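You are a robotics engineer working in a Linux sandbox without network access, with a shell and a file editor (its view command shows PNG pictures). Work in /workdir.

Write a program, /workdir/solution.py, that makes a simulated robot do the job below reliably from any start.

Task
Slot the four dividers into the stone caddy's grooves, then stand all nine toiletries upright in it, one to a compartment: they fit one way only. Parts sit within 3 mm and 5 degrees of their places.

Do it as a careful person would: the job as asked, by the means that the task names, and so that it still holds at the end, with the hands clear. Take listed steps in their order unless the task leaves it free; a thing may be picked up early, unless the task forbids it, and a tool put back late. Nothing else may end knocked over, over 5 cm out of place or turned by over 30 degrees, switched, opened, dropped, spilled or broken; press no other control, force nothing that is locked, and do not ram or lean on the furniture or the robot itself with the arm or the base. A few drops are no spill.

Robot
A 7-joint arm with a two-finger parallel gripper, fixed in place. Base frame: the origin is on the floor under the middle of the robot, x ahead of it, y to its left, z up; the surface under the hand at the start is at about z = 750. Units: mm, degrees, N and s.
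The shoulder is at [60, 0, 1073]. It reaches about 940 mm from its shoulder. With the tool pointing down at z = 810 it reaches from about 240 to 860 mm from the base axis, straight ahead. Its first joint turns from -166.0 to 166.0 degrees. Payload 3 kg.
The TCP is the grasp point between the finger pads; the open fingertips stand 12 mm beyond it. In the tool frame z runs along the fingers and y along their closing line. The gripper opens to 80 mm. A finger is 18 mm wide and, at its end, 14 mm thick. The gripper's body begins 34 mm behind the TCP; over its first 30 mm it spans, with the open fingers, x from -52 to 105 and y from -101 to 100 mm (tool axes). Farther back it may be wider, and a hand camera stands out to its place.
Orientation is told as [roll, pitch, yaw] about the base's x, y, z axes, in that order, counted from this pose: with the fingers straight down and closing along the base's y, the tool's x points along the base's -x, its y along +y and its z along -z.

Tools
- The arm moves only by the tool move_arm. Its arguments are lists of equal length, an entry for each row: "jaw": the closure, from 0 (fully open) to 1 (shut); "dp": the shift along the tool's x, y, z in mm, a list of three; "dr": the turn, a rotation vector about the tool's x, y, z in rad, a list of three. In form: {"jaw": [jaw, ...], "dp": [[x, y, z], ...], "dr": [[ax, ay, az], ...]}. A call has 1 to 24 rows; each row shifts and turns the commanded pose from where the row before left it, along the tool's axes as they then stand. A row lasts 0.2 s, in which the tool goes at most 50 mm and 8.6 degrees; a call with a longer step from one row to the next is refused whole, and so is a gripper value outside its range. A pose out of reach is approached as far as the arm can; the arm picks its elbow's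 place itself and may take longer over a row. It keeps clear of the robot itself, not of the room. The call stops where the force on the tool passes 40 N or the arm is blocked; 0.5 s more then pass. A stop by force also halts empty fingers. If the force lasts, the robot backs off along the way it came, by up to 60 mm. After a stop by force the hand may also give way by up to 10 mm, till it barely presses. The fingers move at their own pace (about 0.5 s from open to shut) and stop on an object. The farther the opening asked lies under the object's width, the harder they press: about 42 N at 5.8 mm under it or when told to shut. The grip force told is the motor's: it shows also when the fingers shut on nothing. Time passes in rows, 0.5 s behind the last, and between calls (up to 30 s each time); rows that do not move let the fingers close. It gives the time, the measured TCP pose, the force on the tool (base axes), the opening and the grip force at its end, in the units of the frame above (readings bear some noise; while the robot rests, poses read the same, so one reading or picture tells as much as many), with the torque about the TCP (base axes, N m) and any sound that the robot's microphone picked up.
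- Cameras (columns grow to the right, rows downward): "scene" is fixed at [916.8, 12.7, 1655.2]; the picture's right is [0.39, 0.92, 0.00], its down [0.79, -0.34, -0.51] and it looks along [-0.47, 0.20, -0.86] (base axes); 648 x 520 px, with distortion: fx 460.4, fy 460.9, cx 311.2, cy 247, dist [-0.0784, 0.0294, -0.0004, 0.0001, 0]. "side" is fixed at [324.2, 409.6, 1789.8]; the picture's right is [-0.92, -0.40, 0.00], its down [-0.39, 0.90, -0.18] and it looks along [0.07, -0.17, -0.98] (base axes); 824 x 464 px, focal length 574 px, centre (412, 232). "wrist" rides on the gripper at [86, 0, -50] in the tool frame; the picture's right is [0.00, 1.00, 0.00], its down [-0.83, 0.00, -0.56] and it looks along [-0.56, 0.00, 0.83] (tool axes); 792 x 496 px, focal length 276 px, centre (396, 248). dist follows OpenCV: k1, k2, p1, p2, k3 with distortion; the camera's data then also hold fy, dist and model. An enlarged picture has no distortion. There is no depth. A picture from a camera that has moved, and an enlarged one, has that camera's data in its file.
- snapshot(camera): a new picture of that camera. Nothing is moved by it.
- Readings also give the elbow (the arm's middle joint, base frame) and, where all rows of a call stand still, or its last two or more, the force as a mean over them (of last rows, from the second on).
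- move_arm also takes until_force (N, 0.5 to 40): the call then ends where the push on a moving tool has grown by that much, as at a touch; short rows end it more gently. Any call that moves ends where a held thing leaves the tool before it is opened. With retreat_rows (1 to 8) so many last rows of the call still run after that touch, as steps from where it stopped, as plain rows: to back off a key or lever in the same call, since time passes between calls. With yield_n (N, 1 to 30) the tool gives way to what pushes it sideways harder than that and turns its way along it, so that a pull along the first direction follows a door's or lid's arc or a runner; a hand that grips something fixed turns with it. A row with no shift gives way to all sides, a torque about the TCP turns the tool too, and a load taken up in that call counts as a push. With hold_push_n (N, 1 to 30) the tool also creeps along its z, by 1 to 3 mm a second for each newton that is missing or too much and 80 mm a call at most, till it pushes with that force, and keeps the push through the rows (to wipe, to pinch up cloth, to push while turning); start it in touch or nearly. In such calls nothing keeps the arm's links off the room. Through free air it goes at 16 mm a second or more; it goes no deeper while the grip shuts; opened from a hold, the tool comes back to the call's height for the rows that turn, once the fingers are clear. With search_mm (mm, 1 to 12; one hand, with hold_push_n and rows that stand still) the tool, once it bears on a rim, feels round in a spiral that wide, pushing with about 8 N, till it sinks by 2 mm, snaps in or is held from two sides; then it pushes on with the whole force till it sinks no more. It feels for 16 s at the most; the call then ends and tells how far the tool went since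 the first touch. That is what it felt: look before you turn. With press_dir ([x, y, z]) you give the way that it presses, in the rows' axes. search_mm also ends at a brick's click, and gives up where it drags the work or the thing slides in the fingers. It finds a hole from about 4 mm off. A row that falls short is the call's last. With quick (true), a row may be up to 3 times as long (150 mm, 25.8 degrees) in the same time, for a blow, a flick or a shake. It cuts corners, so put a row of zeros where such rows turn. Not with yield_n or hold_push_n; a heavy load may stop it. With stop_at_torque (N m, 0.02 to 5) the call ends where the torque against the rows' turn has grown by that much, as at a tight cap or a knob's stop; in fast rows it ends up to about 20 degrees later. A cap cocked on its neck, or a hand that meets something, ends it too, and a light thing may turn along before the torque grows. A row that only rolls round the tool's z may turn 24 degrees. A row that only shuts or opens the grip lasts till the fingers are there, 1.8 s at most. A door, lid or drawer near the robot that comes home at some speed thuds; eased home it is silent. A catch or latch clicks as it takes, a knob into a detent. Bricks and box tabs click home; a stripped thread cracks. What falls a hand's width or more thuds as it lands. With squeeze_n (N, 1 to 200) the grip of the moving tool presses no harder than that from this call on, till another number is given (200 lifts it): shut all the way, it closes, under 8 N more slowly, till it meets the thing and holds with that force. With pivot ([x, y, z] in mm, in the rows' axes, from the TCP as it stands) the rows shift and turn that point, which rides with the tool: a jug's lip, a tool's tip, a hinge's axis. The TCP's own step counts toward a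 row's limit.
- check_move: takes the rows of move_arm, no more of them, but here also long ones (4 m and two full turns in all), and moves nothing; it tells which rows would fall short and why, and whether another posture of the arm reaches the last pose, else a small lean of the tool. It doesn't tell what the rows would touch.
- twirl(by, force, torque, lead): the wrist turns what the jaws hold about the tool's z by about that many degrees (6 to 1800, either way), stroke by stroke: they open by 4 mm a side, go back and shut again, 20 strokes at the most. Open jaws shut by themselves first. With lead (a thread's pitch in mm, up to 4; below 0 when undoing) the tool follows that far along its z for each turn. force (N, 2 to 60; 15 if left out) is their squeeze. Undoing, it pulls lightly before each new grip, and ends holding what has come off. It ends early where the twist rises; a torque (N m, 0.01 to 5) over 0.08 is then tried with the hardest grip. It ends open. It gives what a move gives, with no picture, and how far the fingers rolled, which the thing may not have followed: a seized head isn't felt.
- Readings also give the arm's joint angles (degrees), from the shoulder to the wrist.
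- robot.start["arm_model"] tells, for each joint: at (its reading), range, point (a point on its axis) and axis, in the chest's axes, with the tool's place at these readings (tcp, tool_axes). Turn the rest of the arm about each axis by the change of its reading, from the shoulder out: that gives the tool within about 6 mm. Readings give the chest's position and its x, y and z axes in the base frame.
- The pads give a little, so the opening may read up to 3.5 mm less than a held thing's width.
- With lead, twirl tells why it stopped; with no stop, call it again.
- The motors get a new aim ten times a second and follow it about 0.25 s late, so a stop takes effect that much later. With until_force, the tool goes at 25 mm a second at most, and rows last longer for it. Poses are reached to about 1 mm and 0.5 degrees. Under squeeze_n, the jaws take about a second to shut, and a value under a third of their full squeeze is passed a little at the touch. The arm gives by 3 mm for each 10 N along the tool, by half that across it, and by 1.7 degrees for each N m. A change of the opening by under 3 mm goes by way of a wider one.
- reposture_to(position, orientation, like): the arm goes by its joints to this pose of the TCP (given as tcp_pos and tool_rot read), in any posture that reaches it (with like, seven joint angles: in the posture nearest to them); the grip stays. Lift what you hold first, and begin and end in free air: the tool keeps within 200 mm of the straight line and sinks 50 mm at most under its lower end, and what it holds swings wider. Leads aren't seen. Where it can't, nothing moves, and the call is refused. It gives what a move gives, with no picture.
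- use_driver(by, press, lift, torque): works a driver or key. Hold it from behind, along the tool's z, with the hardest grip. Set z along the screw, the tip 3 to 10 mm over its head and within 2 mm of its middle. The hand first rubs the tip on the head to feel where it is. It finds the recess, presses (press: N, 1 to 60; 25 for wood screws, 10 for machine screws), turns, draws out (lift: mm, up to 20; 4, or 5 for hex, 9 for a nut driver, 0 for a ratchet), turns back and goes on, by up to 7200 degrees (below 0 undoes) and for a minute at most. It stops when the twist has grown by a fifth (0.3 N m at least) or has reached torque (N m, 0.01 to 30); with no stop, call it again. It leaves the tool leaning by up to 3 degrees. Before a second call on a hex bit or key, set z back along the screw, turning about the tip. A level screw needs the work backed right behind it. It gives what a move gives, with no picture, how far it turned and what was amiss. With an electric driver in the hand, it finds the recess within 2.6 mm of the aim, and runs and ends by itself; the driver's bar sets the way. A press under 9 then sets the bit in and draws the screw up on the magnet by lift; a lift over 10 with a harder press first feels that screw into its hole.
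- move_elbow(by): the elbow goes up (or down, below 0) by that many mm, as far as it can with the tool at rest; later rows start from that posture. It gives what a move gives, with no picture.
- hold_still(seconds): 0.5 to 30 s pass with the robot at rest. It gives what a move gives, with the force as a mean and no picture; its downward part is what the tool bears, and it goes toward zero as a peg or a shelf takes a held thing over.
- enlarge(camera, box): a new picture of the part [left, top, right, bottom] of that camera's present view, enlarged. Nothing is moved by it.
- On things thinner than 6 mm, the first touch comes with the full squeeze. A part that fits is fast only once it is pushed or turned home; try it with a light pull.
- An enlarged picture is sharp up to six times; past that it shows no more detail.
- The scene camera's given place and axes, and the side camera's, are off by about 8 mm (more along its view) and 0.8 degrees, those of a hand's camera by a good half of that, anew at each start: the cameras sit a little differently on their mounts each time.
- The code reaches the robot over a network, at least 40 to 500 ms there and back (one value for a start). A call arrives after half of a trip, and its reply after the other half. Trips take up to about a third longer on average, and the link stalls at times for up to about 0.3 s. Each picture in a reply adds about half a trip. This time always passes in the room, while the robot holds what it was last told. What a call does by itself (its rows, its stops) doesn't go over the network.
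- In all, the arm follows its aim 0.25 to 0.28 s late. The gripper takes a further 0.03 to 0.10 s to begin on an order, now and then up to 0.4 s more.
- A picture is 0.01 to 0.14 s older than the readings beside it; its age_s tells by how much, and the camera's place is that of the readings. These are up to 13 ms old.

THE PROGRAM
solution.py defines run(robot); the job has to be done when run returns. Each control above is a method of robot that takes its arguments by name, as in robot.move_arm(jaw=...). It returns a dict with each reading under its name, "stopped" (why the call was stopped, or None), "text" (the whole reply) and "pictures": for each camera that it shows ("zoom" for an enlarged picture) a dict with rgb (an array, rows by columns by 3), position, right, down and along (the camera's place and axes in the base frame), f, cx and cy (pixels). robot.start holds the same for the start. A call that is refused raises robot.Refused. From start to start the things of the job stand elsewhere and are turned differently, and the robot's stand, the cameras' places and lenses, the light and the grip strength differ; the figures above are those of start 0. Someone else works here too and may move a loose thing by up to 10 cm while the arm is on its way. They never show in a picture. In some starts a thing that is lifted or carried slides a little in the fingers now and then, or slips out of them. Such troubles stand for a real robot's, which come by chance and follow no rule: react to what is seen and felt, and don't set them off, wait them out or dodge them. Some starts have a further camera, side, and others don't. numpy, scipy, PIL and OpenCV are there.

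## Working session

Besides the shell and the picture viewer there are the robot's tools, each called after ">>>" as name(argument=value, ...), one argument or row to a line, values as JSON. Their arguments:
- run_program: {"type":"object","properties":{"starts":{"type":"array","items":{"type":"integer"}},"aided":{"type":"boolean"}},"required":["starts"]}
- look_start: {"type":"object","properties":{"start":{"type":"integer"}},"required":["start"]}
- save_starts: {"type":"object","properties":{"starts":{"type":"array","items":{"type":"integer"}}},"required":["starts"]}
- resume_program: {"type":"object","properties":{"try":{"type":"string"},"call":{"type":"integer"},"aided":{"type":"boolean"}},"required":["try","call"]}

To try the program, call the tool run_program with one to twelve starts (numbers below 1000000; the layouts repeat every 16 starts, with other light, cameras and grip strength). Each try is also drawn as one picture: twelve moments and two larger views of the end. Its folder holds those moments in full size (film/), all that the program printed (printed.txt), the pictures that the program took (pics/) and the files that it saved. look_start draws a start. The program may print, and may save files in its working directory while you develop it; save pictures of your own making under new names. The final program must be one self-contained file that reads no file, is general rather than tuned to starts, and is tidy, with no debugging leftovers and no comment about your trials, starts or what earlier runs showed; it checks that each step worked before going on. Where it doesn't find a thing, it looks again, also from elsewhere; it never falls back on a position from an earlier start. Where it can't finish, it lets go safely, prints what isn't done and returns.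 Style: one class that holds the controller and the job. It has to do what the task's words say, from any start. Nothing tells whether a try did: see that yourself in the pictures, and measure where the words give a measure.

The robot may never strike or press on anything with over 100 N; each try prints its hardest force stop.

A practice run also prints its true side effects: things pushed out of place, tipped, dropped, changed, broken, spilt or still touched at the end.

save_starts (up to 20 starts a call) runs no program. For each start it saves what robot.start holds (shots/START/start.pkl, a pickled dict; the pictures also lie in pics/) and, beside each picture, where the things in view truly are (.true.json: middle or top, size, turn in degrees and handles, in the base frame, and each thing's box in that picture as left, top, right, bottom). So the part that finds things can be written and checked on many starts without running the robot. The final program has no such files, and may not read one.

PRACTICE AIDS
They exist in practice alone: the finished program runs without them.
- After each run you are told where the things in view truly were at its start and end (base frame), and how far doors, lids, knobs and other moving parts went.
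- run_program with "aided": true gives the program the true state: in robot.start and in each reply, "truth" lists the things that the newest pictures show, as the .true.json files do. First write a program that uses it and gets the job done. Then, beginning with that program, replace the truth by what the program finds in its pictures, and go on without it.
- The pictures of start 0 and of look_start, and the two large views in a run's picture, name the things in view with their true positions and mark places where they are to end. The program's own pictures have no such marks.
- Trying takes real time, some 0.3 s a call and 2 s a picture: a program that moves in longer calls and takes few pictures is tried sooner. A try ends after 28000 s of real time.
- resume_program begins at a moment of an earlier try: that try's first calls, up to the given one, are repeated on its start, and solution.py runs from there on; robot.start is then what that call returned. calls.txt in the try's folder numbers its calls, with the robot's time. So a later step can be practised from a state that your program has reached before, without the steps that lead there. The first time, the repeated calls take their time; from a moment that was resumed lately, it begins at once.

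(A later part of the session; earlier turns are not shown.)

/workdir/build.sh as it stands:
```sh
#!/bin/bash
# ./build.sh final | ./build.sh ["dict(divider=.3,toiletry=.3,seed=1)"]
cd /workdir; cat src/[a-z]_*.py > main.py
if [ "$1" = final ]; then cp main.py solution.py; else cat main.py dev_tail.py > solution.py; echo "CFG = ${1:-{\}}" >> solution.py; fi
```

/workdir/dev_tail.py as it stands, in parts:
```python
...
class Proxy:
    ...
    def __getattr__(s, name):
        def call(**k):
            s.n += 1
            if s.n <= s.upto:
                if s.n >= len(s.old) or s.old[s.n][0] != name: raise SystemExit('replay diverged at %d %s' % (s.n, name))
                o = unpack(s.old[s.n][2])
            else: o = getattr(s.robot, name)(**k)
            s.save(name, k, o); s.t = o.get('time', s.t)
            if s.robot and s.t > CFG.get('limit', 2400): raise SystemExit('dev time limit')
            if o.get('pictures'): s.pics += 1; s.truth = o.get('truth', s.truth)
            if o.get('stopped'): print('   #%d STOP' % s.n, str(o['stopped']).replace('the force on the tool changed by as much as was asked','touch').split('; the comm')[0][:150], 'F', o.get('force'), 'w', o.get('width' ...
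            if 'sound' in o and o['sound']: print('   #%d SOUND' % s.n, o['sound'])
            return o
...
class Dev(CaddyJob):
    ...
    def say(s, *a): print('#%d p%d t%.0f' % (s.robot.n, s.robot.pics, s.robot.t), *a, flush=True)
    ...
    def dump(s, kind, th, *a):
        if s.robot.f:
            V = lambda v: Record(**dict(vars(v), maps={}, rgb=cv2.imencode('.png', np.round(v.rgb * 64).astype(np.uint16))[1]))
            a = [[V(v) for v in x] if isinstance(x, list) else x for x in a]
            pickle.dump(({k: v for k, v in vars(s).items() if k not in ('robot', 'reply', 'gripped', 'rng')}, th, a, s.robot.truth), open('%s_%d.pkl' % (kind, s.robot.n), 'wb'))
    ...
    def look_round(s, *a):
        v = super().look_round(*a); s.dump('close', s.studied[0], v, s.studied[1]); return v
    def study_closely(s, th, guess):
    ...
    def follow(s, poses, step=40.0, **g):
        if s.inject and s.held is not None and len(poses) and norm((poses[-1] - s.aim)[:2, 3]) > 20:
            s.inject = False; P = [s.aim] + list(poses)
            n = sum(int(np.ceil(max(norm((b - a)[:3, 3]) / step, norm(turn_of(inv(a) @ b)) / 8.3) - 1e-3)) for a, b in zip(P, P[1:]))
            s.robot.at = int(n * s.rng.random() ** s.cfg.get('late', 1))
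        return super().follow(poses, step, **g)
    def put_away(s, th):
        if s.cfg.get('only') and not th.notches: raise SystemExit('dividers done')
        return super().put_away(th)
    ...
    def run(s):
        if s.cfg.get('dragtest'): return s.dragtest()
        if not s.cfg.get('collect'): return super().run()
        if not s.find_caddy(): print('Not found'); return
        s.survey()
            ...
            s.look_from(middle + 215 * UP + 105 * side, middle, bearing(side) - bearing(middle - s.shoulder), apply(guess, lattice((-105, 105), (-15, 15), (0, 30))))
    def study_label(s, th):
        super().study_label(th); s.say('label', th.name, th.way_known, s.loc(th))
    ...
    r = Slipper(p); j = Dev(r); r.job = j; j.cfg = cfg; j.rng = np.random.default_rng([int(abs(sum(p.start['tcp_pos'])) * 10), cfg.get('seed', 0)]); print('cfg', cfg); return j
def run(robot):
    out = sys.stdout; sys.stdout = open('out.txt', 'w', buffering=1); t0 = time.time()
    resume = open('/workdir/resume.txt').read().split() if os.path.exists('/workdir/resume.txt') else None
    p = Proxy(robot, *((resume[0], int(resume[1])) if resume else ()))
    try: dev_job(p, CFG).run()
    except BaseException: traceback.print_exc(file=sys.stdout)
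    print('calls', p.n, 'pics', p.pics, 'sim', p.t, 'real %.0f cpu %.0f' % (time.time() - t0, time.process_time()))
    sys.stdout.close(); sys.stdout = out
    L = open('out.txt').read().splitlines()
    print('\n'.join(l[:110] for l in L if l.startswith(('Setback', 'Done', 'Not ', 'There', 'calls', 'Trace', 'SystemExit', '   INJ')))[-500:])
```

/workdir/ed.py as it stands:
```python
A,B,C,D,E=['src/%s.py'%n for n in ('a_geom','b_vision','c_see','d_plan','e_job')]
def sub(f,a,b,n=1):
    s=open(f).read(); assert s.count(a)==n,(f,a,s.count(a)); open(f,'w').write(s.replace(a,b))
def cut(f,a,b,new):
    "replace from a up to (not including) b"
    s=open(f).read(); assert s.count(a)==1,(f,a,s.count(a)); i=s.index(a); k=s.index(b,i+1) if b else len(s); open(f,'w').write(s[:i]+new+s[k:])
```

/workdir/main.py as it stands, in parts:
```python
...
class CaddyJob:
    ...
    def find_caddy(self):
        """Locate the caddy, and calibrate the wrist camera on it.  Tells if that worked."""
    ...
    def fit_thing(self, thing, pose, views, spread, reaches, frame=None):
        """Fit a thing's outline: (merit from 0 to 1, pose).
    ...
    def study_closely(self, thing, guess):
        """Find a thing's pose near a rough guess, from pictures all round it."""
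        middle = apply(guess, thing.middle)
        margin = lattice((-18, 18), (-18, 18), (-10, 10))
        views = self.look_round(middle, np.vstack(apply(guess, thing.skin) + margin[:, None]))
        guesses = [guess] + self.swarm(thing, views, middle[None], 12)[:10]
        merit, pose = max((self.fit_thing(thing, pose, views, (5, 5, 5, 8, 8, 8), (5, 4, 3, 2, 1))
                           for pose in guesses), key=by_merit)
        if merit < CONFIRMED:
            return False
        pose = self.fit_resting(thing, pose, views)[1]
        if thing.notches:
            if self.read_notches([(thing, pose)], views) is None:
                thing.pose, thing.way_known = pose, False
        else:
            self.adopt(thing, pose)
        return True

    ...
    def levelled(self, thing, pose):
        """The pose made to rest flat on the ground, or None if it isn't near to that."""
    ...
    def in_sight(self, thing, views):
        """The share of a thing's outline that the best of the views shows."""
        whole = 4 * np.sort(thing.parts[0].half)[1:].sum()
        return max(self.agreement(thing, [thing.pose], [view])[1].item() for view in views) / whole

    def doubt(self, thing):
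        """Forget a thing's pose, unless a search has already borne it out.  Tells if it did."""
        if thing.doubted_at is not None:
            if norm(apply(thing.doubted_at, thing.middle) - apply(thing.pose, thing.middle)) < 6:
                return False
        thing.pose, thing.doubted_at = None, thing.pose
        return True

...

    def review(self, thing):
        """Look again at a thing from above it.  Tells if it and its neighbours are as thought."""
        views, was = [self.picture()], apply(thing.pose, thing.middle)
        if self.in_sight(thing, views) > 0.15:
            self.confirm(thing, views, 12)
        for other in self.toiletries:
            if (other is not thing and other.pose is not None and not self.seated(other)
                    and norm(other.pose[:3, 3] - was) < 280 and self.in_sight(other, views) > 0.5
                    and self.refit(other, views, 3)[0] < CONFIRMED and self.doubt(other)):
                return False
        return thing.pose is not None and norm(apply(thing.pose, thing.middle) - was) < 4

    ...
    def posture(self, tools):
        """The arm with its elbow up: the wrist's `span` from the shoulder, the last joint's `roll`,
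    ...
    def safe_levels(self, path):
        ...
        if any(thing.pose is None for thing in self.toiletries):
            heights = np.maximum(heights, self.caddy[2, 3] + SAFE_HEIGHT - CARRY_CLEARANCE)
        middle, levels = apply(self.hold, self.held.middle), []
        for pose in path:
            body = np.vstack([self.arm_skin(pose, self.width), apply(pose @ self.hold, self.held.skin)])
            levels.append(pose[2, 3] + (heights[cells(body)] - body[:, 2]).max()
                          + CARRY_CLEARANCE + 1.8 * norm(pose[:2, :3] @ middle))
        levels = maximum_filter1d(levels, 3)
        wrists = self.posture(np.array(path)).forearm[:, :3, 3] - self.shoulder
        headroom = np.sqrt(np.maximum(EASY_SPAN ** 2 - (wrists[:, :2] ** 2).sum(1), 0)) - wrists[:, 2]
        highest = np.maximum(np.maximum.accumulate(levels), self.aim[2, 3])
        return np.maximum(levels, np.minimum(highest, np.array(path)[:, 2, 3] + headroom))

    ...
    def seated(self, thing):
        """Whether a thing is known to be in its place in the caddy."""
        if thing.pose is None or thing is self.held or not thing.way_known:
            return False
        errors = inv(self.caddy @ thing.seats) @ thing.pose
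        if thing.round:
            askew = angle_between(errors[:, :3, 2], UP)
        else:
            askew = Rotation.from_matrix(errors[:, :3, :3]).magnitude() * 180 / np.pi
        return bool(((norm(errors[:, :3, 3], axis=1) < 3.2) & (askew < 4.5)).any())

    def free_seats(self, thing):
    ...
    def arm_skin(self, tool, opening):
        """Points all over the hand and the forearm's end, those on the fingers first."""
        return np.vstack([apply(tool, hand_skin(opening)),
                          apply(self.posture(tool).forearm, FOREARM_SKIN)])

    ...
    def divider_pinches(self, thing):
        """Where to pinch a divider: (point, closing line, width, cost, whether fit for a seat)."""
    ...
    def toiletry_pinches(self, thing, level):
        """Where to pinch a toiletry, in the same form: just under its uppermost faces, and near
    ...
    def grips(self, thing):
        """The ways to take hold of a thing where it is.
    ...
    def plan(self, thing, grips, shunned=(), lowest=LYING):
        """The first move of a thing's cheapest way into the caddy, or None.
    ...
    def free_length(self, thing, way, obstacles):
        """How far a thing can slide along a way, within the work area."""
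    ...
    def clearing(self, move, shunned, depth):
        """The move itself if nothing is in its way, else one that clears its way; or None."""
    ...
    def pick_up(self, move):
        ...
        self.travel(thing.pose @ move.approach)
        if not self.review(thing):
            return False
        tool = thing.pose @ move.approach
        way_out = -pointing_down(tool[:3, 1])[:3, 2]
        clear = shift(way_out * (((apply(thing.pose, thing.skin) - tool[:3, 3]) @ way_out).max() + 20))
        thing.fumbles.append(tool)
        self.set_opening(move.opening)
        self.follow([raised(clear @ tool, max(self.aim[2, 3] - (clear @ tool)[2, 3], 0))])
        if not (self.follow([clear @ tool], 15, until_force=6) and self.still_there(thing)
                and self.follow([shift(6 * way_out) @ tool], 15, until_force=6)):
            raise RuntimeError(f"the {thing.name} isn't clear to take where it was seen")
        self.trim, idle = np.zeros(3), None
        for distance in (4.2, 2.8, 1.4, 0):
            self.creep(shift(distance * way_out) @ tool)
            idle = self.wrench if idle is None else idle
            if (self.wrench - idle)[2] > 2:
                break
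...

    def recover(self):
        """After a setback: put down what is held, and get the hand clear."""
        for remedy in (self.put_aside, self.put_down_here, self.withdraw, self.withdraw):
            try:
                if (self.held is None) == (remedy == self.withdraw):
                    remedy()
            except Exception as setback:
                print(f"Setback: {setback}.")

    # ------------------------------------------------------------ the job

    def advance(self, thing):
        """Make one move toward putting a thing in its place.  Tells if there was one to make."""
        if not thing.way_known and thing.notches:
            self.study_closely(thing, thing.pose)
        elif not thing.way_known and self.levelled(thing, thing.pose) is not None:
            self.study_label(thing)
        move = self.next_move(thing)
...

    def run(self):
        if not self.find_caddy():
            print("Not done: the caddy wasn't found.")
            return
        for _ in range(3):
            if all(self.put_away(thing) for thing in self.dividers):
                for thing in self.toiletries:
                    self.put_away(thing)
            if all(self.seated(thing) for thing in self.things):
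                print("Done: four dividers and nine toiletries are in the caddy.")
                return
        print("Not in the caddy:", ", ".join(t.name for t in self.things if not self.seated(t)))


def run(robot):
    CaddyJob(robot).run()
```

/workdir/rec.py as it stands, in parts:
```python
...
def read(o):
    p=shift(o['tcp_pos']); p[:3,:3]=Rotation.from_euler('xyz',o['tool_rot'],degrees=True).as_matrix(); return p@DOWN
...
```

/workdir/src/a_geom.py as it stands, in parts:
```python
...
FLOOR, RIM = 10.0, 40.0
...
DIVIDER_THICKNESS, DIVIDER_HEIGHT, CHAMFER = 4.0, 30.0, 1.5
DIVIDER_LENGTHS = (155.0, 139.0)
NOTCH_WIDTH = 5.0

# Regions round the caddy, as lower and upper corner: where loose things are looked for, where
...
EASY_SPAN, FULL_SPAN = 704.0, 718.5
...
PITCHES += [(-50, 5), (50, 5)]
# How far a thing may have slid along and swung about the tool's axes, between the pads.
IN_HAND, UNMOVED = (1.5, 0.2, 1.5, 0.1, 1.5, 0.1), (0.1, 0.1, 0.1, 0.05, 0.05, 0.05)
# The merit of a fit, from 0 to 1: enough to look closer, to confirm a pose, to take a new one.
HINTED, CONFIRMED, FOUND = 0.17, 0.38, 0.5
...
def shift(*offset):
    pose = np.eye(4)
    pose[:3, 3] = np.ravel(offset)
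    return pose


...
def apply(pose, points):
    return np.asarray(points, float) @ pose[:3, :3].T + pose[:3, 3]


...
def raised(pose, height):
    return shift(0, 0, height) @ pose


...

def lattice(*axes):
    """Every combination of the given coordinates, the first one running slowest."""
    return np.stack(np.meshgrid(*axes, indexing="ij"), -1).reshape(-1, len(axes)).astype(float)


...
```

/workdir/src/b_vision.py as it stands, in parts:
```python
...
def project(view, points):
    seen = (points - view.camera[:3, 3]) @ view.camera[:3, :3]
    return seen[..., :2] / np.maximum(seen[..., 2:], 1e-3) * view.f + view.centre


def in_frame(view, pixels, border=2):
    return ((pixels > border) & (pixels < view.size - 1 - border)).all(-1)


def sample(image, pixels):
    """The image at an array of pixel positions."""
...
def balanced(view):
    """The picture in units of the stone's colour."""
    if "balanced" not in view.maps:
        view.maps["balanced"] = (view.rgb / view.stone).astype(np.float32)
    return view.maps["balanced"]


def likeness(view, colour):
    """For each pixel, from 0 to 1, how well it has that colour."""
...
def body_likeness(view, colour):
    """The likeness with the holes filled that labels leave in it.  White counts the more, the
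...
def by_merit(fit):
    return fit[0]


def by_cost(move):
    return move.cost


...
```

```bash
cd /workdir; awk 'length>100{print FILENAME":"FNR": "$0}' src/*.py; python3 - <<'E'
import re,ast
s=open('/workdir/main.py').read(); t=ast.parse(s)
names=set()
for n in ast.walk(t):
    if isinstance(n,(ast.FunctionDef,ast.ClassDef)): names.add(n.name)
for n in t.body:
    if isinstance(n,(ast.Assign,ast.AugAssign)):
        for x in ast.walk(n.targets[0] if isinstance(n,ast.Assign) else n.target):
            if isinstance(x,ast.Name): names.add(x.id)
    if isinstance(n,(ast.Import,ast.ImportFrom)):
        names|={a.asname or a.name for a in n.names}
print([n for n in names if len(re.findall(r'\b'+n+r'\b',s))<2])
for f in ast.walk(t):
    if isinstance(f,ast.FunctionDef):
        st={x.id for x in ast.walk(f) if isinstance(x,ast.Name) and isinstance(x.ctx,ast.Store)}|{a.arg for a in f.args.args}
        ld={x.id for x in ast.walk(f) if isinstance(x,ast.Name) and isinstance(x.ctx,ast.Load)}
        u=st-ld-{'_','self'}
        if u: print(f.name,u)
E
sed -n 60,315p src/b_vision.py
```

```text
src/b_vision.py:79:         corners = apply(pose, part.mid + (part.core - part.mid) * part.half / (part.half - part.edge))
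src/b_vision.py:240:         change = chance.normal(0, size, (len(parents), 6)) * (chance.random((len(parents), 6)) < 0.5)
src/b_vision.py:256:         left, *inside, right = sample(balanced(view), project(view, apply(pose, points))).reshape(5, -1, 3)
src/b_vision.py:271:         girth = lattice((-body.half[0], body.half[0]), np.arange(4 - body.half[1], body.half[1] - 4, 0.5), [0])
src/b_vision.py:277:     seen = cv2.erode((facing & ~hidden & in_frame(view, pixels)).astype(np.uint8), np.ones((7, 7), np.uint8))
src/c_see.py:33:             half = wide.size * np.clip(((np.ptp(pixels, axis=0) + 40) / wide.size).max(), 0.2, 1) / 2
src/c_see.py:263:         disc = cv2.getStructuringElement(cv2.MORPH_ELLIPSE, [int(3.2 * norm(body.half[:2]) / step) | 1] * 2)
src/c_see.py:373:                 worth = body_likeness(view, colour) * unexplained + 1.5 * (likeness(view, colour) - 1)
src/c_see.py:409:         fits = [self.fit_thing(thing, pose, views, (5, 5, 5, 8, 8, 8), (5, 3, 2)) for pose in guesses]
src/c_see.py:553:         return self.in_sight(thing, views) < 0.15 or merit > 0.7 * CONFIRMED or not self.doubt(thing)
src/d_plan.py:156:             body = np.vstack([self.arm_skin(pose, self.width), apply(pose @ self.hold, self.held.skin)])
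src/d_plan.py:161:         headroom = np.sqrt(np.maximum(EASY_SPAN ** 2 - (wrists[:, :2] ** 2).sum(1), 0)) - wrists[:, 2]
src/d_plan.py:216:         return Record(points=np.vstack(fixed + clouds), movable=movable, firm=np.repeat(firm, counts),
src/d_plan.py:320:         pinches = self.divider_pinches(thing) if thing.notches else self.toiletry_pinches(thing, level)
src/d_plan.py:580:             for length in range(20, self.free_length(thing, way, obstacles) + 1, 25) if tools else ():
src/d_plan.py:602:             first = self.clearing(self.plan(blocker, self.grips(blocker), shunned), shunned, depth - 1)
src/e_job.py:13:         clear = shift(way_out * (((apply(thing.pose, thing.skin) - tool[:3, 3]) @ way_out).max() + 20))
src/e_job.py:28:         if self.width < DIVIDER_THICKNESS / 2 or abs(self.width - move.width + 1) > (3 if square_on else 7):
src/e_job.py:111:         if merit < CONFIRMED or any(self.levelled(thing, pose) is None for pose in (target, thing.pose)):
['NOTCH_WIDTH', '__init__']
    brighter it is than the stone."""
    plain = likeness(view, colour)
    if colour == "white":
        return plain * ramp(balanced(view).min(2), 0.8, 1.5).astype(np.float32)
    if colour not in LABELLED:
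        return plain
    size = int(LABEL_SIZE * view.f / (view.camera[2, 3] - TABLE_Z - 50)) | 1
    return cv2.morphologyEx(plain, cv2.MORPH_CLOSE, np.ones((size, size), np.uint8))


def contrast(a, b):
    """From 0 to 1, how plainly two balanced colours differ."""
    return ramp(norm(a - b, axis=-1) / (norm(a + b, axis=-1) / 2 + 0.3), 0.03, 0.18)


def uncovered(view, screens):
    """1 where the picture isn't covered by the screens, a list of (pose, solid)."""
    free = np.ones(view.rgb.shape[:2], np.float32)
    for pose, part in screens:
        corners = apply(pose, part.mid + (part.core - part.mid) * part.half / (part.half - part.edge))
        if ((corners - view.camera[:3, 3]) @ view.camera[:3, 2]).min() > 2:
            pixels = np.round(project(view, corners)).astype(np.int32)
            cv2.fillConvexPoly(free, cv2.convexHull(pixels), 0.0)
    free[[0, -1]] = free[:, [0, -1]] = 0
    return cv2.erode(free, np.ones((3, 3), np.uint8))


def unobstructed(view):
    """1 where the picture isn't covered by the fingers."""
    if "open" not in view.maps:
        view.maps["open"] = uncovered(view, view.hand)
    return view.maps["open"]


def depth_map(view, screens):
    """For each pixel, how far ahead of the camera the screens are."""
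    rows, columns = (np.arange(1.5, size, 4) for size in view.size[::-1])
    rays = np.c_[(lattice(rows, columns)[:, ::-1] - view.centre) / view.f,
                 np.ones(len(rows) * len(columns))]
    depths = first_hits(view.camera[:3, 3], apply(view.camera, rays), screens, 0.5)
    depths = np.minimum(depths, 1e4).astype(np.float32).reshape(len(rows), -1)
    return cv2.resize(depths, tuple(view.size), interpolation=cv2.INTER_NEAREST)


def outline(view, part, pose, spacing):
    """Points about `spacing` mm apart on a solid's silhouette, and their outward normals."""
    core, eye = apply(pose, part.core), view.camera[:3, 3]
    if ((core - eye) @ view.camera[:3, 2]).min() < 5:
        return np.empty((0, 3)), np.empty((0, 3))
    starts = core[cv2.convexHull(project(view, core).astype(np.float32), returnPoints=False)[:, 0]]
    sides = np.roll(starts, -1, 0) - starts
    normals = np.cross(sides, starts - eye)
    lengths = norm(normals, axis=1) / norm(starts + sides / 2 - eye, axis=1) + 1e-9
    if part.colour == "wood":       # a divider's narrow ends tell most, so they get more points
        lengths = np.where(np.abs(sides @ pose[:3, 1]) > 1, np.maximum(lengths, 20), lengths)
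    ends = np.cumsum(lengths)
    along = np.arange(spacing / 2, ends[-1], spacing)
    side = np.searchsorted(ends, along)
    points = starts[side] + sides[side] * (1 - (ends[side] - along) / lengths[side])[:, None]
    normals = unit(normals[side])
    normals *= np.sign(np.sum(normals * (points - core.mean(0)), 1))[:, None]
    return points + part.edge * normals, normals


def visible_outlines(view, thing, pose, spacing, screens):
    """For each part of a thing: the part, and the points and normals of its outline in sight."""
    for part in thing.parts:
        points, normals = outline(view, part, pose, spacing)
        own = [(pose, other) for other in thing.parts if other is not part]
        eye = view.camera[:3, 3]
        hidden = screened(eye, points, own, 0.0) | screened(eye, points, screens, 0.7)
        yield part, points[~hidden], normals[~hidden]


def outline_marks(view, part, points, normals):
    """For outline points: has the inside the part's colour, unlike the outside; are they seen."""
    step = min(2.2, part.half.min() * 0.9) * normals
    inner, outer = project(view, points - step), project(view, points + step)
    marks = sample(likeness(view, part.colour), inner)
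    marks *= contrast(sample(balanced(view), inner), sample(balanced(view), outer))
    if part.colour != "white":
        marks *= 1 - 0.6 * sample(likeness(view, part.colour), outer)
    seen = sample(unobstructed(view), inner) * sample(unobstructed(view), outer)
    return marks * seen, seen


def match_edges(view, points, normals, reach, colour=None):
    """Find the picture's edge within `reach` pixels across each point of a model's edge."""
    pixels = project(view, points)
    across = unit((normals @ view.camera[:3, :3])[:, :2])
    along = across[:, ::-1] * (1, -1)
    steps = np.arange(-reach - 2, reach + 3)
    comb = (pixels[:, None, None] + steps[:, None, None] * across[:, None, None]
            + np.array([-1.5, 0, 1.5])[:, None] * along[:, None, None])
    profile = sample(view.rgb, comb).mean(2)
    slope = norm(profile[:, 2:] - profile[:, :-2], axis=2)
    merit = np.minimum(slope, 10 + 0.3 * slope) * np.exp(-0.5 * (steps[1:-1] / reach) ** 2)
    if colour:
        inner = sample(likeness(view, colour), comb[:, 1:-1, 1] - 2.5 * across[:, None])
        outer = sample(likeness(view, colour), comb[:, 1:-1, 1] + 2.5 * across[:, None])
        merit *= (0.3 + inner) * (1.3 - outer * (0.5 if colour == "white" else 1.0))
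    peak = (slope[:, 1:-1] >= slope[:, :-2]) & (slope[:, 1:-1] >= slope[:, 2:])
    row, best = np.arange(len(points)), (merit[:, 1:-1] * peak).argmax(1) + 1
    before, top, after = slope[row, best - 1], slope[row, best], slope[row, best + 1]
    offset = steps[best + 1] + 0.5 * (before - after) / np.minimum(before - 2 * top + after, -1e-6)
    found = peak[row, best - 1] & (top > 3) & in_frame(view, pixels)
    return Record(view=view, points=points[found], across=across[found],
                  pixels=(pixels + offset[:, None] * across)[found],
                  sought=int(in_frame(view, pixels).sum()))


def misses(match, points):
    """By how many pixels the points miss their matched edges, and the gradient of that."""
    view = match.view
    seen = apply(inv(view.camera), points)
    lean = np.sum(match.across * seen[:, :2], 1) / seen[:, 2]
    gradient = np.c_[match.across, -lean] * (view.f / seen[:, 2:])
    miss = np.sum((project(view, points) - match.pixels) * match.across, 1)
    return miss, gradient @ view.camera[:3, :3].T


def by_merit(fit):
    return fit[0]


def by_cost(move):
    return move.cost


def robust_step(miss, slopes, scale, drift, prior):
    """A Gauss-Newton step that heeds no outliers and is drawn back toward zero drift."""
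    weighted = slopes.T * (0.3 / (1 + (miss / scale) ** 2) ** 2)
    return -np.linalg.solve(weighted @ slopes + prior, weighted @ miss + prior @ drift)


def fit_pose(matcher, pose, pivot, axes, spread, reaches):
    """Fit a pose to edges.  `spread` tells how far it may shift along and turn about `axes`.

    `matcher(pose, reach)` gives the matched edges.  Returns the pose, the share of the edges in
    sight that support it, and the matches.
    """
    basis = np.kron(np.eye(2), axes)
    prior = basis @ np.diag(np.asarray(spread, float) ** -2) @ basis.T
    anchor, drift, fitted = apply(inv(pose), pivot), np.zeros(6), pose
    for reach in reaches:
        matches, start = matcher(fitted, reach), inv(fitted)
        if not sum(len(match.points) for match in matches):
            return fitted, 0.0, matches
        for _ in range(3):
            centre, rows = apply(fitted, anchor), []
            for match in matches:
                points = apply(fitted @ start, match.points)
                miss, gradient = misses(match, points)
                zoom = np.full(len(miss), pixels_per_mm(match.view, centre))
                rows.append(np.c_[miss, zoom, gradient,
                                  np.radians(np.cross(points - centre, gradient))])
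            rows = np.vstack(rows)
            miss, zoom = rows[:, :2].T
            scale = np.maximum(0.6, 0.45 * reach * zoom)
            drift += robust_step(miss, rows[:, 2:], scale, drift, prior)
            fitted = shift(pivot + drift[:3]) @ spin(drift[3:]) @ shift(-pivot) @ pose
    supported = np.sum(np.abs(miss) < np.maximum(1.2, 0.3 * zoom))
    return fitted, supported / max(sum(match.sought for match in matches), 1), matches


def breed(score, spots, scatter):
    """Poses in any attitude near the spots, bred from random ones for a high `score`.

    `score(turns, places)` rates rotation matrices with their positions.  The best come first.
    """
    chance, lines, brood = np.random.default_rng(0), 48, 20
    turns = Rotation.random(6000, chance)
    places = chance.choice(spots, len(turns)) + chance.normal(0, scatter, (len(turns), 3))
    marks = score(turns.as_matrix(), places)
    for size in np.geomspace(1, 0.06, 28):
        if len(marks) > lines * brood:
            best = np.argsort(-marks)[:lines]
        else:
            best = marks.reshape(lines, brood).argmax(1) + brood * np.arange(lines)
        parents = np.repeat(best, brood)
        change = chance.normal(0, size, (len(parents), 6)) * (chance.random((len(parents), 6)) < 0.5)
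        change[::brood] = 0
        turns = turns[parents] * Rotation.from_rotvec(0.45 * change[:, :3])
        places = places[parents] + 11 * change[:, 3:]
        marks = score(turns.as_matrix(), places)
    best = marks.reshape(lines, brood).argmax(1) + brood * np.arange(lines)
    return [shift(places[index]) @ spin(turns[index].as_rotvec(degrees=True))
            for index in best[np.argsort(-marks[best])]]


def notch_marks(view, thing, pose):
    """From 0 to 1, how plainly a view shows a divider's notches where the pose has them."""
    face = np.sign(apply(inv(pose), view.camera[:3, 3])[1]) * DIVIDER_THICKNESS / 2
    marks = []
    for notch in thing.notches:
        points = notch + lattice((-6, -1, 0, 1, 6), [face], np.arange(-5, 6, 2))
        left, *inside, right = sample(balanced(view), project(view, apply(pose, points))).reshape(5, -1, 3)
        marks.append(max(np.minimum(contrast(middle, left), contrast(middle, right)).mean()
                         for middle in inside))
    return np.mean(marks)


def print_on(view, thing, screens):
    """The area of print that a view shows on a toiletry's sides, and the print's mean height."""
    body, eye = thing.parts[0], view.camera[:3, 3]
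    heights = np.arange(0.1, 0.9, 0.5 / thing.height) * thing.height
    if thing.round:
        angles = np.arange(0, 2 * np.pi, 0.5 / body.half[0])
        normals = np.c_[np.cos(angles), np.sin(angles), 0 * angles]
        girth = normals * body.half
    else:
        girth = lattice((-body.half[0], body.half[0]), np.arange(4 - body.half[1], body.half[1] - 4, 0.5), [0])
        normals = np.sign(girth) * (1, 0, 0)
    points = apply(thing.pose, girth + heights[:, None, None] * UP)
    pixels = project(view, points)
    facing = np.sum(unit(eye - points) * (normals @ thing.pose[:3, :3].T), -1) > 0.4
    hidden = screened(eye, points.reshape(-1, 3), screens, 4.0).reshape(facing.shape)
    seen = cv2.erode((facing & ~hidden & in_frame(view, pixels)).astype(np.uint8), np.ones((7, 7), np.uint8))
    light = (40 * np.log(sample(view.rgb, pixels).sum(2) + 30)).clip(0, 255).astype(np.uint8)
    lighter = light.astype(float) - cv2.medianBlur(light, 21)
    ink = seen * ((-lighter if body.colour == "white" else lighter) > 7)
    return ink.sum() / 4, ink.sum(1) @ heights / max(ink.sum(), 1)


def board_guesses(views):
    """Likely poses of the caddy: a light block on a dark oblong with light table round it."""
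    step, count = 8.0, 260
    cells = lattice((np.arange(count) - 60) * step, (np.arange(count) - 120) * step, [TABLE_Z + 15])
    local = lattice(np.arange(-55, 56) * step, np.arange(-55, 56) * step, [0])
    yaws = np.arange(0, 360, 4)
    scores = np.zeros((len(yaws), count, count), np.float32)
    for view in views:
        pixels = project(view, cells)
        seen = sample(unobstructed(view), pixels).reshape(count, count)
        light = sample(np.log(view.rgb.mean(2) + 5), pixels).reshape(count, count) * seen
        for index, yaw in enumerate(yaws):
            spots = apply(turn("z", -yaw), local)[:, :2]
            beyond = (np.abs(spots - BOARD_MIDDLE) - BOARD_HALF).max(1)
            on_caddy = (np.abs(spots) - OUTER_HALF).max(1)
            table = (beyond > 5) & (beyond < 60) & (spots[:, 1] > BOARD_MIDDLE[1] - BOARD_HALF[1])
            means = []
            for region in (on_caddy < 0, table, (beyond < -5) & (on_caddy > 5)):
                kernel = (region / region.sum()).reshape(111, 111).astype(np.float32)
                share = cv2.filter2D(seen, -1, kernel)
                mean = cv2.filter2D(light, -1, kernel) / np.maximum(share, 0.01)
                means.append(np.where(share > 0.6, mean, np.nan))
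            scores[index] += np.nan_to_num(np.minimum(means[0], means[1]) - means[2])
    guesses = []
    for _ in range(3):
        index, i, j = np.unravel_index(scores.argmax(), scores.shape)
        x, y, _ = cells[i * count + j]
        guesses.append(shift(x, y, TABLE_Z + BOARD_THICKNESS) @ turn("z", yaws[index]))
        scores[:, max(i - 10, 0):i + 11, max(j - 10, 0):j + 11] = -9
    return guesses
```

```bash
cd /workdir; export OMP_NUM_THREADS=1; cat > /tmp/e6.py <<'E'
import sys; sys.path.insert(0,'/workdir')
from ed import *
sub(A,"NOTCH_WIDTH = 5.0\n","")
sub(B,"""        corners = apply(pose, part.mid + (part.core - part.mid) * part.half / (part.half - part.edge))
""","""        swell = part.half / (part.half - part.edge)
        corners = apply(pose, part.mid + (part.core - part.mid) * swell)
""")
sub(B,"""        change = chance.normal(0, size, (len(parents), 6)) * (chance.random((len(parents), 6)) < 0.5)
""","""        change = chance.normal(0, size, (len(parents), 6))
        change *= chance.random(change.shape) < 0.5
""")
sub(B,"""        left, *inside, right = sample(balanced(view), project(view, apply(pose, points))).reshape(5, -1, 3)
""","""        colours = sample(balanced(view), project(view, apply(pose, points)))
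        left, *inside, right = colours.reshape(5, -1, 3)
""")
sub(B,"""        girth = lattice((-body.half[0], body.half[0]), np.arange(4 - body.half[1], body.half[1] - 4, 0.5), [0])
""","""        across = np.arange(4 - body.half[1], body.half[1] - 4, 0.5)
        girth = lattice((-body.half[0], body.half[0]), across, [0])
""")
sub(B,"""    seen = cv2.erode((facing & ~hidden & in_frame(view, pixels)).astype(np.uint8), np.ones((7, 7), np.uint8))
""","""    seen = (facing & ~hidden & in_frame(view, pixels)).astype(np.uint8)
    seen = cv2.erode(seen, np.ones((7, 7), np.uint8))
""")
sub(B,"def by_cost(move):\n    return move.cost\n\n\n","")
sub(B,"def by_merit(fit):\n    return fit[0]\n\n\n","")
sub(A,"def lattice(*axes):","def by_merit(fit):\n    return fit[0]\n\n\ndef by_cost(move):\n    return move.cost\n\n\ndef lattice(*axes):")
sub(C,"""            half = wide.size * np.clip(((np.ptp(pixels, axis=0) + 40) / wide.size).max(), 0.2, 1) / 2
""","""            share = ((np.ptp(pixels, axis=0) + 40) / wide.size).max()
            half = wide.size * np.clip(share, 0.2, 1) / 2
""")
sub(C,"""        disc = cv2.getStructuringElement(cv2.MORPH_ELLIPSE, [int(3.2 * norm(body.half[:2]) / step) | 1] * 2)
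""","""        size = int(3.2 * norm(body.half[:2]) / step) | 1
        disc = cv2.getStructuringElement(cv2.MORPH_ELLIPSE, (size, size))
""")
sub(C,"""                worth = body_likeness(view, colour) * unexplained + 1.5 * (likeness(view, colour) - 1)
""","""                worth = (body_likeness(view, colour) * unexplained
                         + 1.5 * (likeness(view, colour) - 1))
""")
sub(C,"""        fits = [self.fit_thing(thing, pose, views, (5, 5, 5, 8, 8, 8), (5, 3, 2)) for pose in guesses]
""","""        fits = [self.fit_thing(thing, pose, views, LOOSE, (5, 3, 2)) for pose in guesses]
""")
sub(C,"""self.fit_thing(thing, pose, views, (5, 5, 5, 8, 8, 8), (5, 4, 3, 2, 1))""","""self.fit_thing(thing, pose, views, LOOSE, (5, 4, 3, 2, 1))""")
sub(A,"""# How far a thing may have slid along and swung about the tool's axes, between the pads.
IN_HAND, UNMOVED = (1.5, 0.2, 1.5, 0.1, 1.5, 0.1), (0.1, 0.1, 0.1, 0.05, 0.05, 0.05)
""","""# How far a fit may shift a thing along and turn it about three axes: from a rough guess, between
# the pads, and hardly at all.
LOOSE, IN_HAND = (5, 5, 5, 8, 8, 8), (1.5, 0.2, 1.5, 0.1, 1.5, 0.1)
UNMOVED = (0.1, 0.1, 0.1, 0.05, 0.05, 0.05)
""")
sub(C,"""        return self.in_sight(thing, views) < 0.15 or merit > 0.7 * CONFIRMED or not self.doubt(thing)
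""","""        return (merit > 0.7 * CONFIRMED or self.in_sight(thing, views) < 0.15
                or not self.doubt(thing))
""")
sub(D,"""            body = np.vstack([self.arm_skin(pose, self.width), apply(pose @ self.hold, self.held.skin)])
""","""            load = apply(pose @ self.hold, self.held.skin)
            body = np.vstack([self.arm_skin(pose, self.width), load])
""")
sub(D,"""        wrists = self.posture(np.array(path)).forearm[:, :3, 3] - self.shoulder
        headroom = np.sqrt(np.maximum(EASY_SPAN ** 2 - (wrists[:, :2] ** 2).sum(1), 0)) - wrists[:, 2]
""","""        x, y, z = (self.posture(np.array(path)).forearm[:, :3, 3] - self.shoulder).T
        headroom = np.sqrt(np.maximum(EASY_SPAN ** 2 - x ** 2 - y ** 2, 0)) - z
""")
sub(D,"""        return Record(points=np.vstack(fixed + clouds), movable=movable, firm=np.repeat(firm, counts),
                      owners=np.repeat(np.arange(-1, len(movable)), counts))
""","""        return Record(points=np.vstack(fixed + clouds), firm=np.repeat(firm, counts),
                      owners=np.repeat(np.arange(-1, len(movable)), counts), movable=movable)
""")
sub(D,"""        pinches = self.divider_pinches(thing) if thing.notches else self.toiletry_pinches(thing, level)
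""","""        pinches = (self.divider_pinches(thing) if thing.notches
                   else self.toiletry_pinches(thing, level))
""")
sub(D,"""            for length in range(20, self.free_length(thing, way, obstacles) + 1, 25) if tools else ():
""","""            longest = self.free_length(thing, way, obstacles) if tools else 0
            for length in range(20, longest + 1, 25):
""")
sub(D,"""            first = self.clearing(self.plan(blocker, self.grips(blocker), shunned), shunned, depth - 1)
""","""            aside = self.plan(blocker, self.grips(blocker), shunned)
            first = self.clearing(aside, shunned, depth - 1)
""")
sub(E,"""        clear = shift(way_out * (((apply(thing.pose, thing.skin) - tool[:3, 3]) @ way_out).max() + 20))
""","""        depth = ((apply(thing.pose, thing.skin) - tool[:3, 3]) @ way_out).max()
        clear = shift((depth + 20) * way_out) @ tool
""")
sub(E,"""        self.follow([raised(clear @ tool, max(self.aim[2, 3] - (clear @ tool)[2, 3], 0))])
        if not (self.follow([clear @ tool], 15,""","""        self.follow([raised(clear, max(self.aim[2, 3] - clear[2, 3], 0))])
        if not (self.follow([clear], 15,""")
sub(E,"""        if self.width < DIVIDER_THICKNESS / 2 or abs(self.width - move.width + 1) > (3 if square_on else 7):
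""","""        misfit = abs(self.width - move.width + 1)
        if self.width < DIVIDER_THICKNESS / 2 or misfit > (3 if square_on else 7):
""")
sub(E,"""        if merit < CONFIRMED or any(self.levelled(thing, pose) is None for pose in (target, thing.pose)):
""","""        askew = any(self.levelled(thing, pose) is None for pose in (target, thing.pose))
        if merit < CONFIRMED or askew:
""")
sub(D,"""        return bool(((norm(errors[:, :3, 3], axis=1) < 3.2) & (askew < 4.5)).any())
""","""        near = norm(errors[:, :3, 3], axis=1) < (2.5 if thing.round else 3.2)
        return bool((near & (askew < 4.5)).any())
""")
sub(C,"""    def review(self, thing):""","""    def inspect(self):
        \"\"\"Look into the caddy from all round, and doubt the toiletries that aren't seen there.\"\"\"
        seated = [thing for thing in self.toiletries if self.seated(thing)]
        views = self.look_round(apply(self.caddy, (0, 0, 2 * RIM)), None)
        for thing in seated:
            if self.fit_resting(thing, thing.pose, views)[0] < HINTED:
                self.doubt(thing)

    def review(self, thing):""")
cut(E,"    def run(self):","def run(robot)",'''    def run(self):
        if not self.find_caddy():
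            print("Not done: the caddy wasn't found.")
            return
        for _ in range(3):
            if all(self.put_away(thing) for thing in self.dividers):
                for thing in self.toiletries:
                    self.put_away(thing)
                self.attempt(self.inspect)
            if all(self.seated(thing) for thing in self.things):
                print("Done: four dividers and nine toiletries are in the caddy.")
                return
        print("Not in the caddy:", ", ".join(t.name for t in self.things if not self.seated(t)))


''')
cut(E,"    def recover(self):","    # ------------------------------------------------------------ the job",'''    def attempt(self, step):
        """Take a step that may fail without more ado."""
        try:
            step()
        except Exception as setback:
            print(f"Setback: {setback}.")

    def recover(self):
        """After a setback: put down what is held, and get the hand clear."""
        for remedy in (self.put_aside, self.put_down_here, self.withdraw, self.withdraw):
            if (self.held is None) == (remedy == self.withdraw):
                self.attempt(remedy)

''')
sub('dev_tail.py',"    def study_label(s, th):","""    def inspect(s):
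        s.ins = []; super().inspect(); s.say('INSPECT', ' '.join(s.ins)); s.ins = None
    ins = None
    def fit_resting(s, th, pose, views):
        r = super().fit_resting(th, pose, views)
        if s.ins is not None: s.ins.append('%s=%.2f/%.1f' % (th.name[:4], r[0], norm((r[1] - pose)[:3, 3])))
        return r
    def study_label(s, th):""")
sub('dev_tail.py',"s.dump('close', s.studied[0], v, s.studied[1]); return v","s.ins is None and s.dump('close', s.studied[0], v, s.studied[1]); return v")
sub('dev_tail.py',"CFG.get('limit', 2400)","CFG.get('limit', 3000)")
E
python3 /tmp/e6.py; awk 'length>100{print FILENAME":"FNR": "$0}' src/*.py; ./build.sh; python3 -c "import solution"; timeout 300 python3 t_plan.py 5 | cut -c1-100; cat chk.py
```

```text
5 0 moves 16 12s worst 4.5 talc ->[-255  -90] c29 t0/0 s575/426; short c21 t30/30 s481/665; cold  c1
5 1 moves 16 11s worst 4.1 talc ->[-255  -90] c29 t0/0 s575/426; short c21 t30/30 s481/665; cold  c1
import sys,re,numpy as np
S={'cold':(7,38),'lip ':(57,-51),'soap':(57,38),'cott':(-50,38),'nail':(57,-13),'scen':(-50,-51),'rose':(7,-51),'talc':(7,-13),'hair':(-50,-13)}
rows={k:[] for k in S}
for r in sys.argv[1:]:
    last={}
    for l in open(f'runs/{r}/out.txt'):
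        m=re.search(r'refit (.{4}).*? (\d\.\d\d) \[([^\]]*)\] tilt (\S+) yaw (\S+)',l)
        if m and m[1] in S:
            p=np.array(m[3].split(),float)
            if np.linalg.norm(p[:2]-S[m[1]])<6: last[m[1]]='%.1f'%np.linalg.norm(p[:2]-S[m[1]])
    for k in S: rows[k].append(last.get(k,'-'))
for k in S: print(k,*rows[k])
```

```bash
cd /workdir; ls runs/022_start84 | grep -v pkl; ls runs/022_start84/film | head -30; df -h /workdir | tail -1; du -sh runs
```

```text
calls.txt
film
film.png
out.txt
pics
printed.txt
solution.py
00_0s.png
01_51s.png
02_93s.png
03_147s.png
04_226s.png
05_316s.png
06_442s.png
07_638s.png
08_896s.png
09_1053s.png
10_1240s.png
11_1393s.png
/dev/vda        252G   14G   68G  17% /
12G	runs
```

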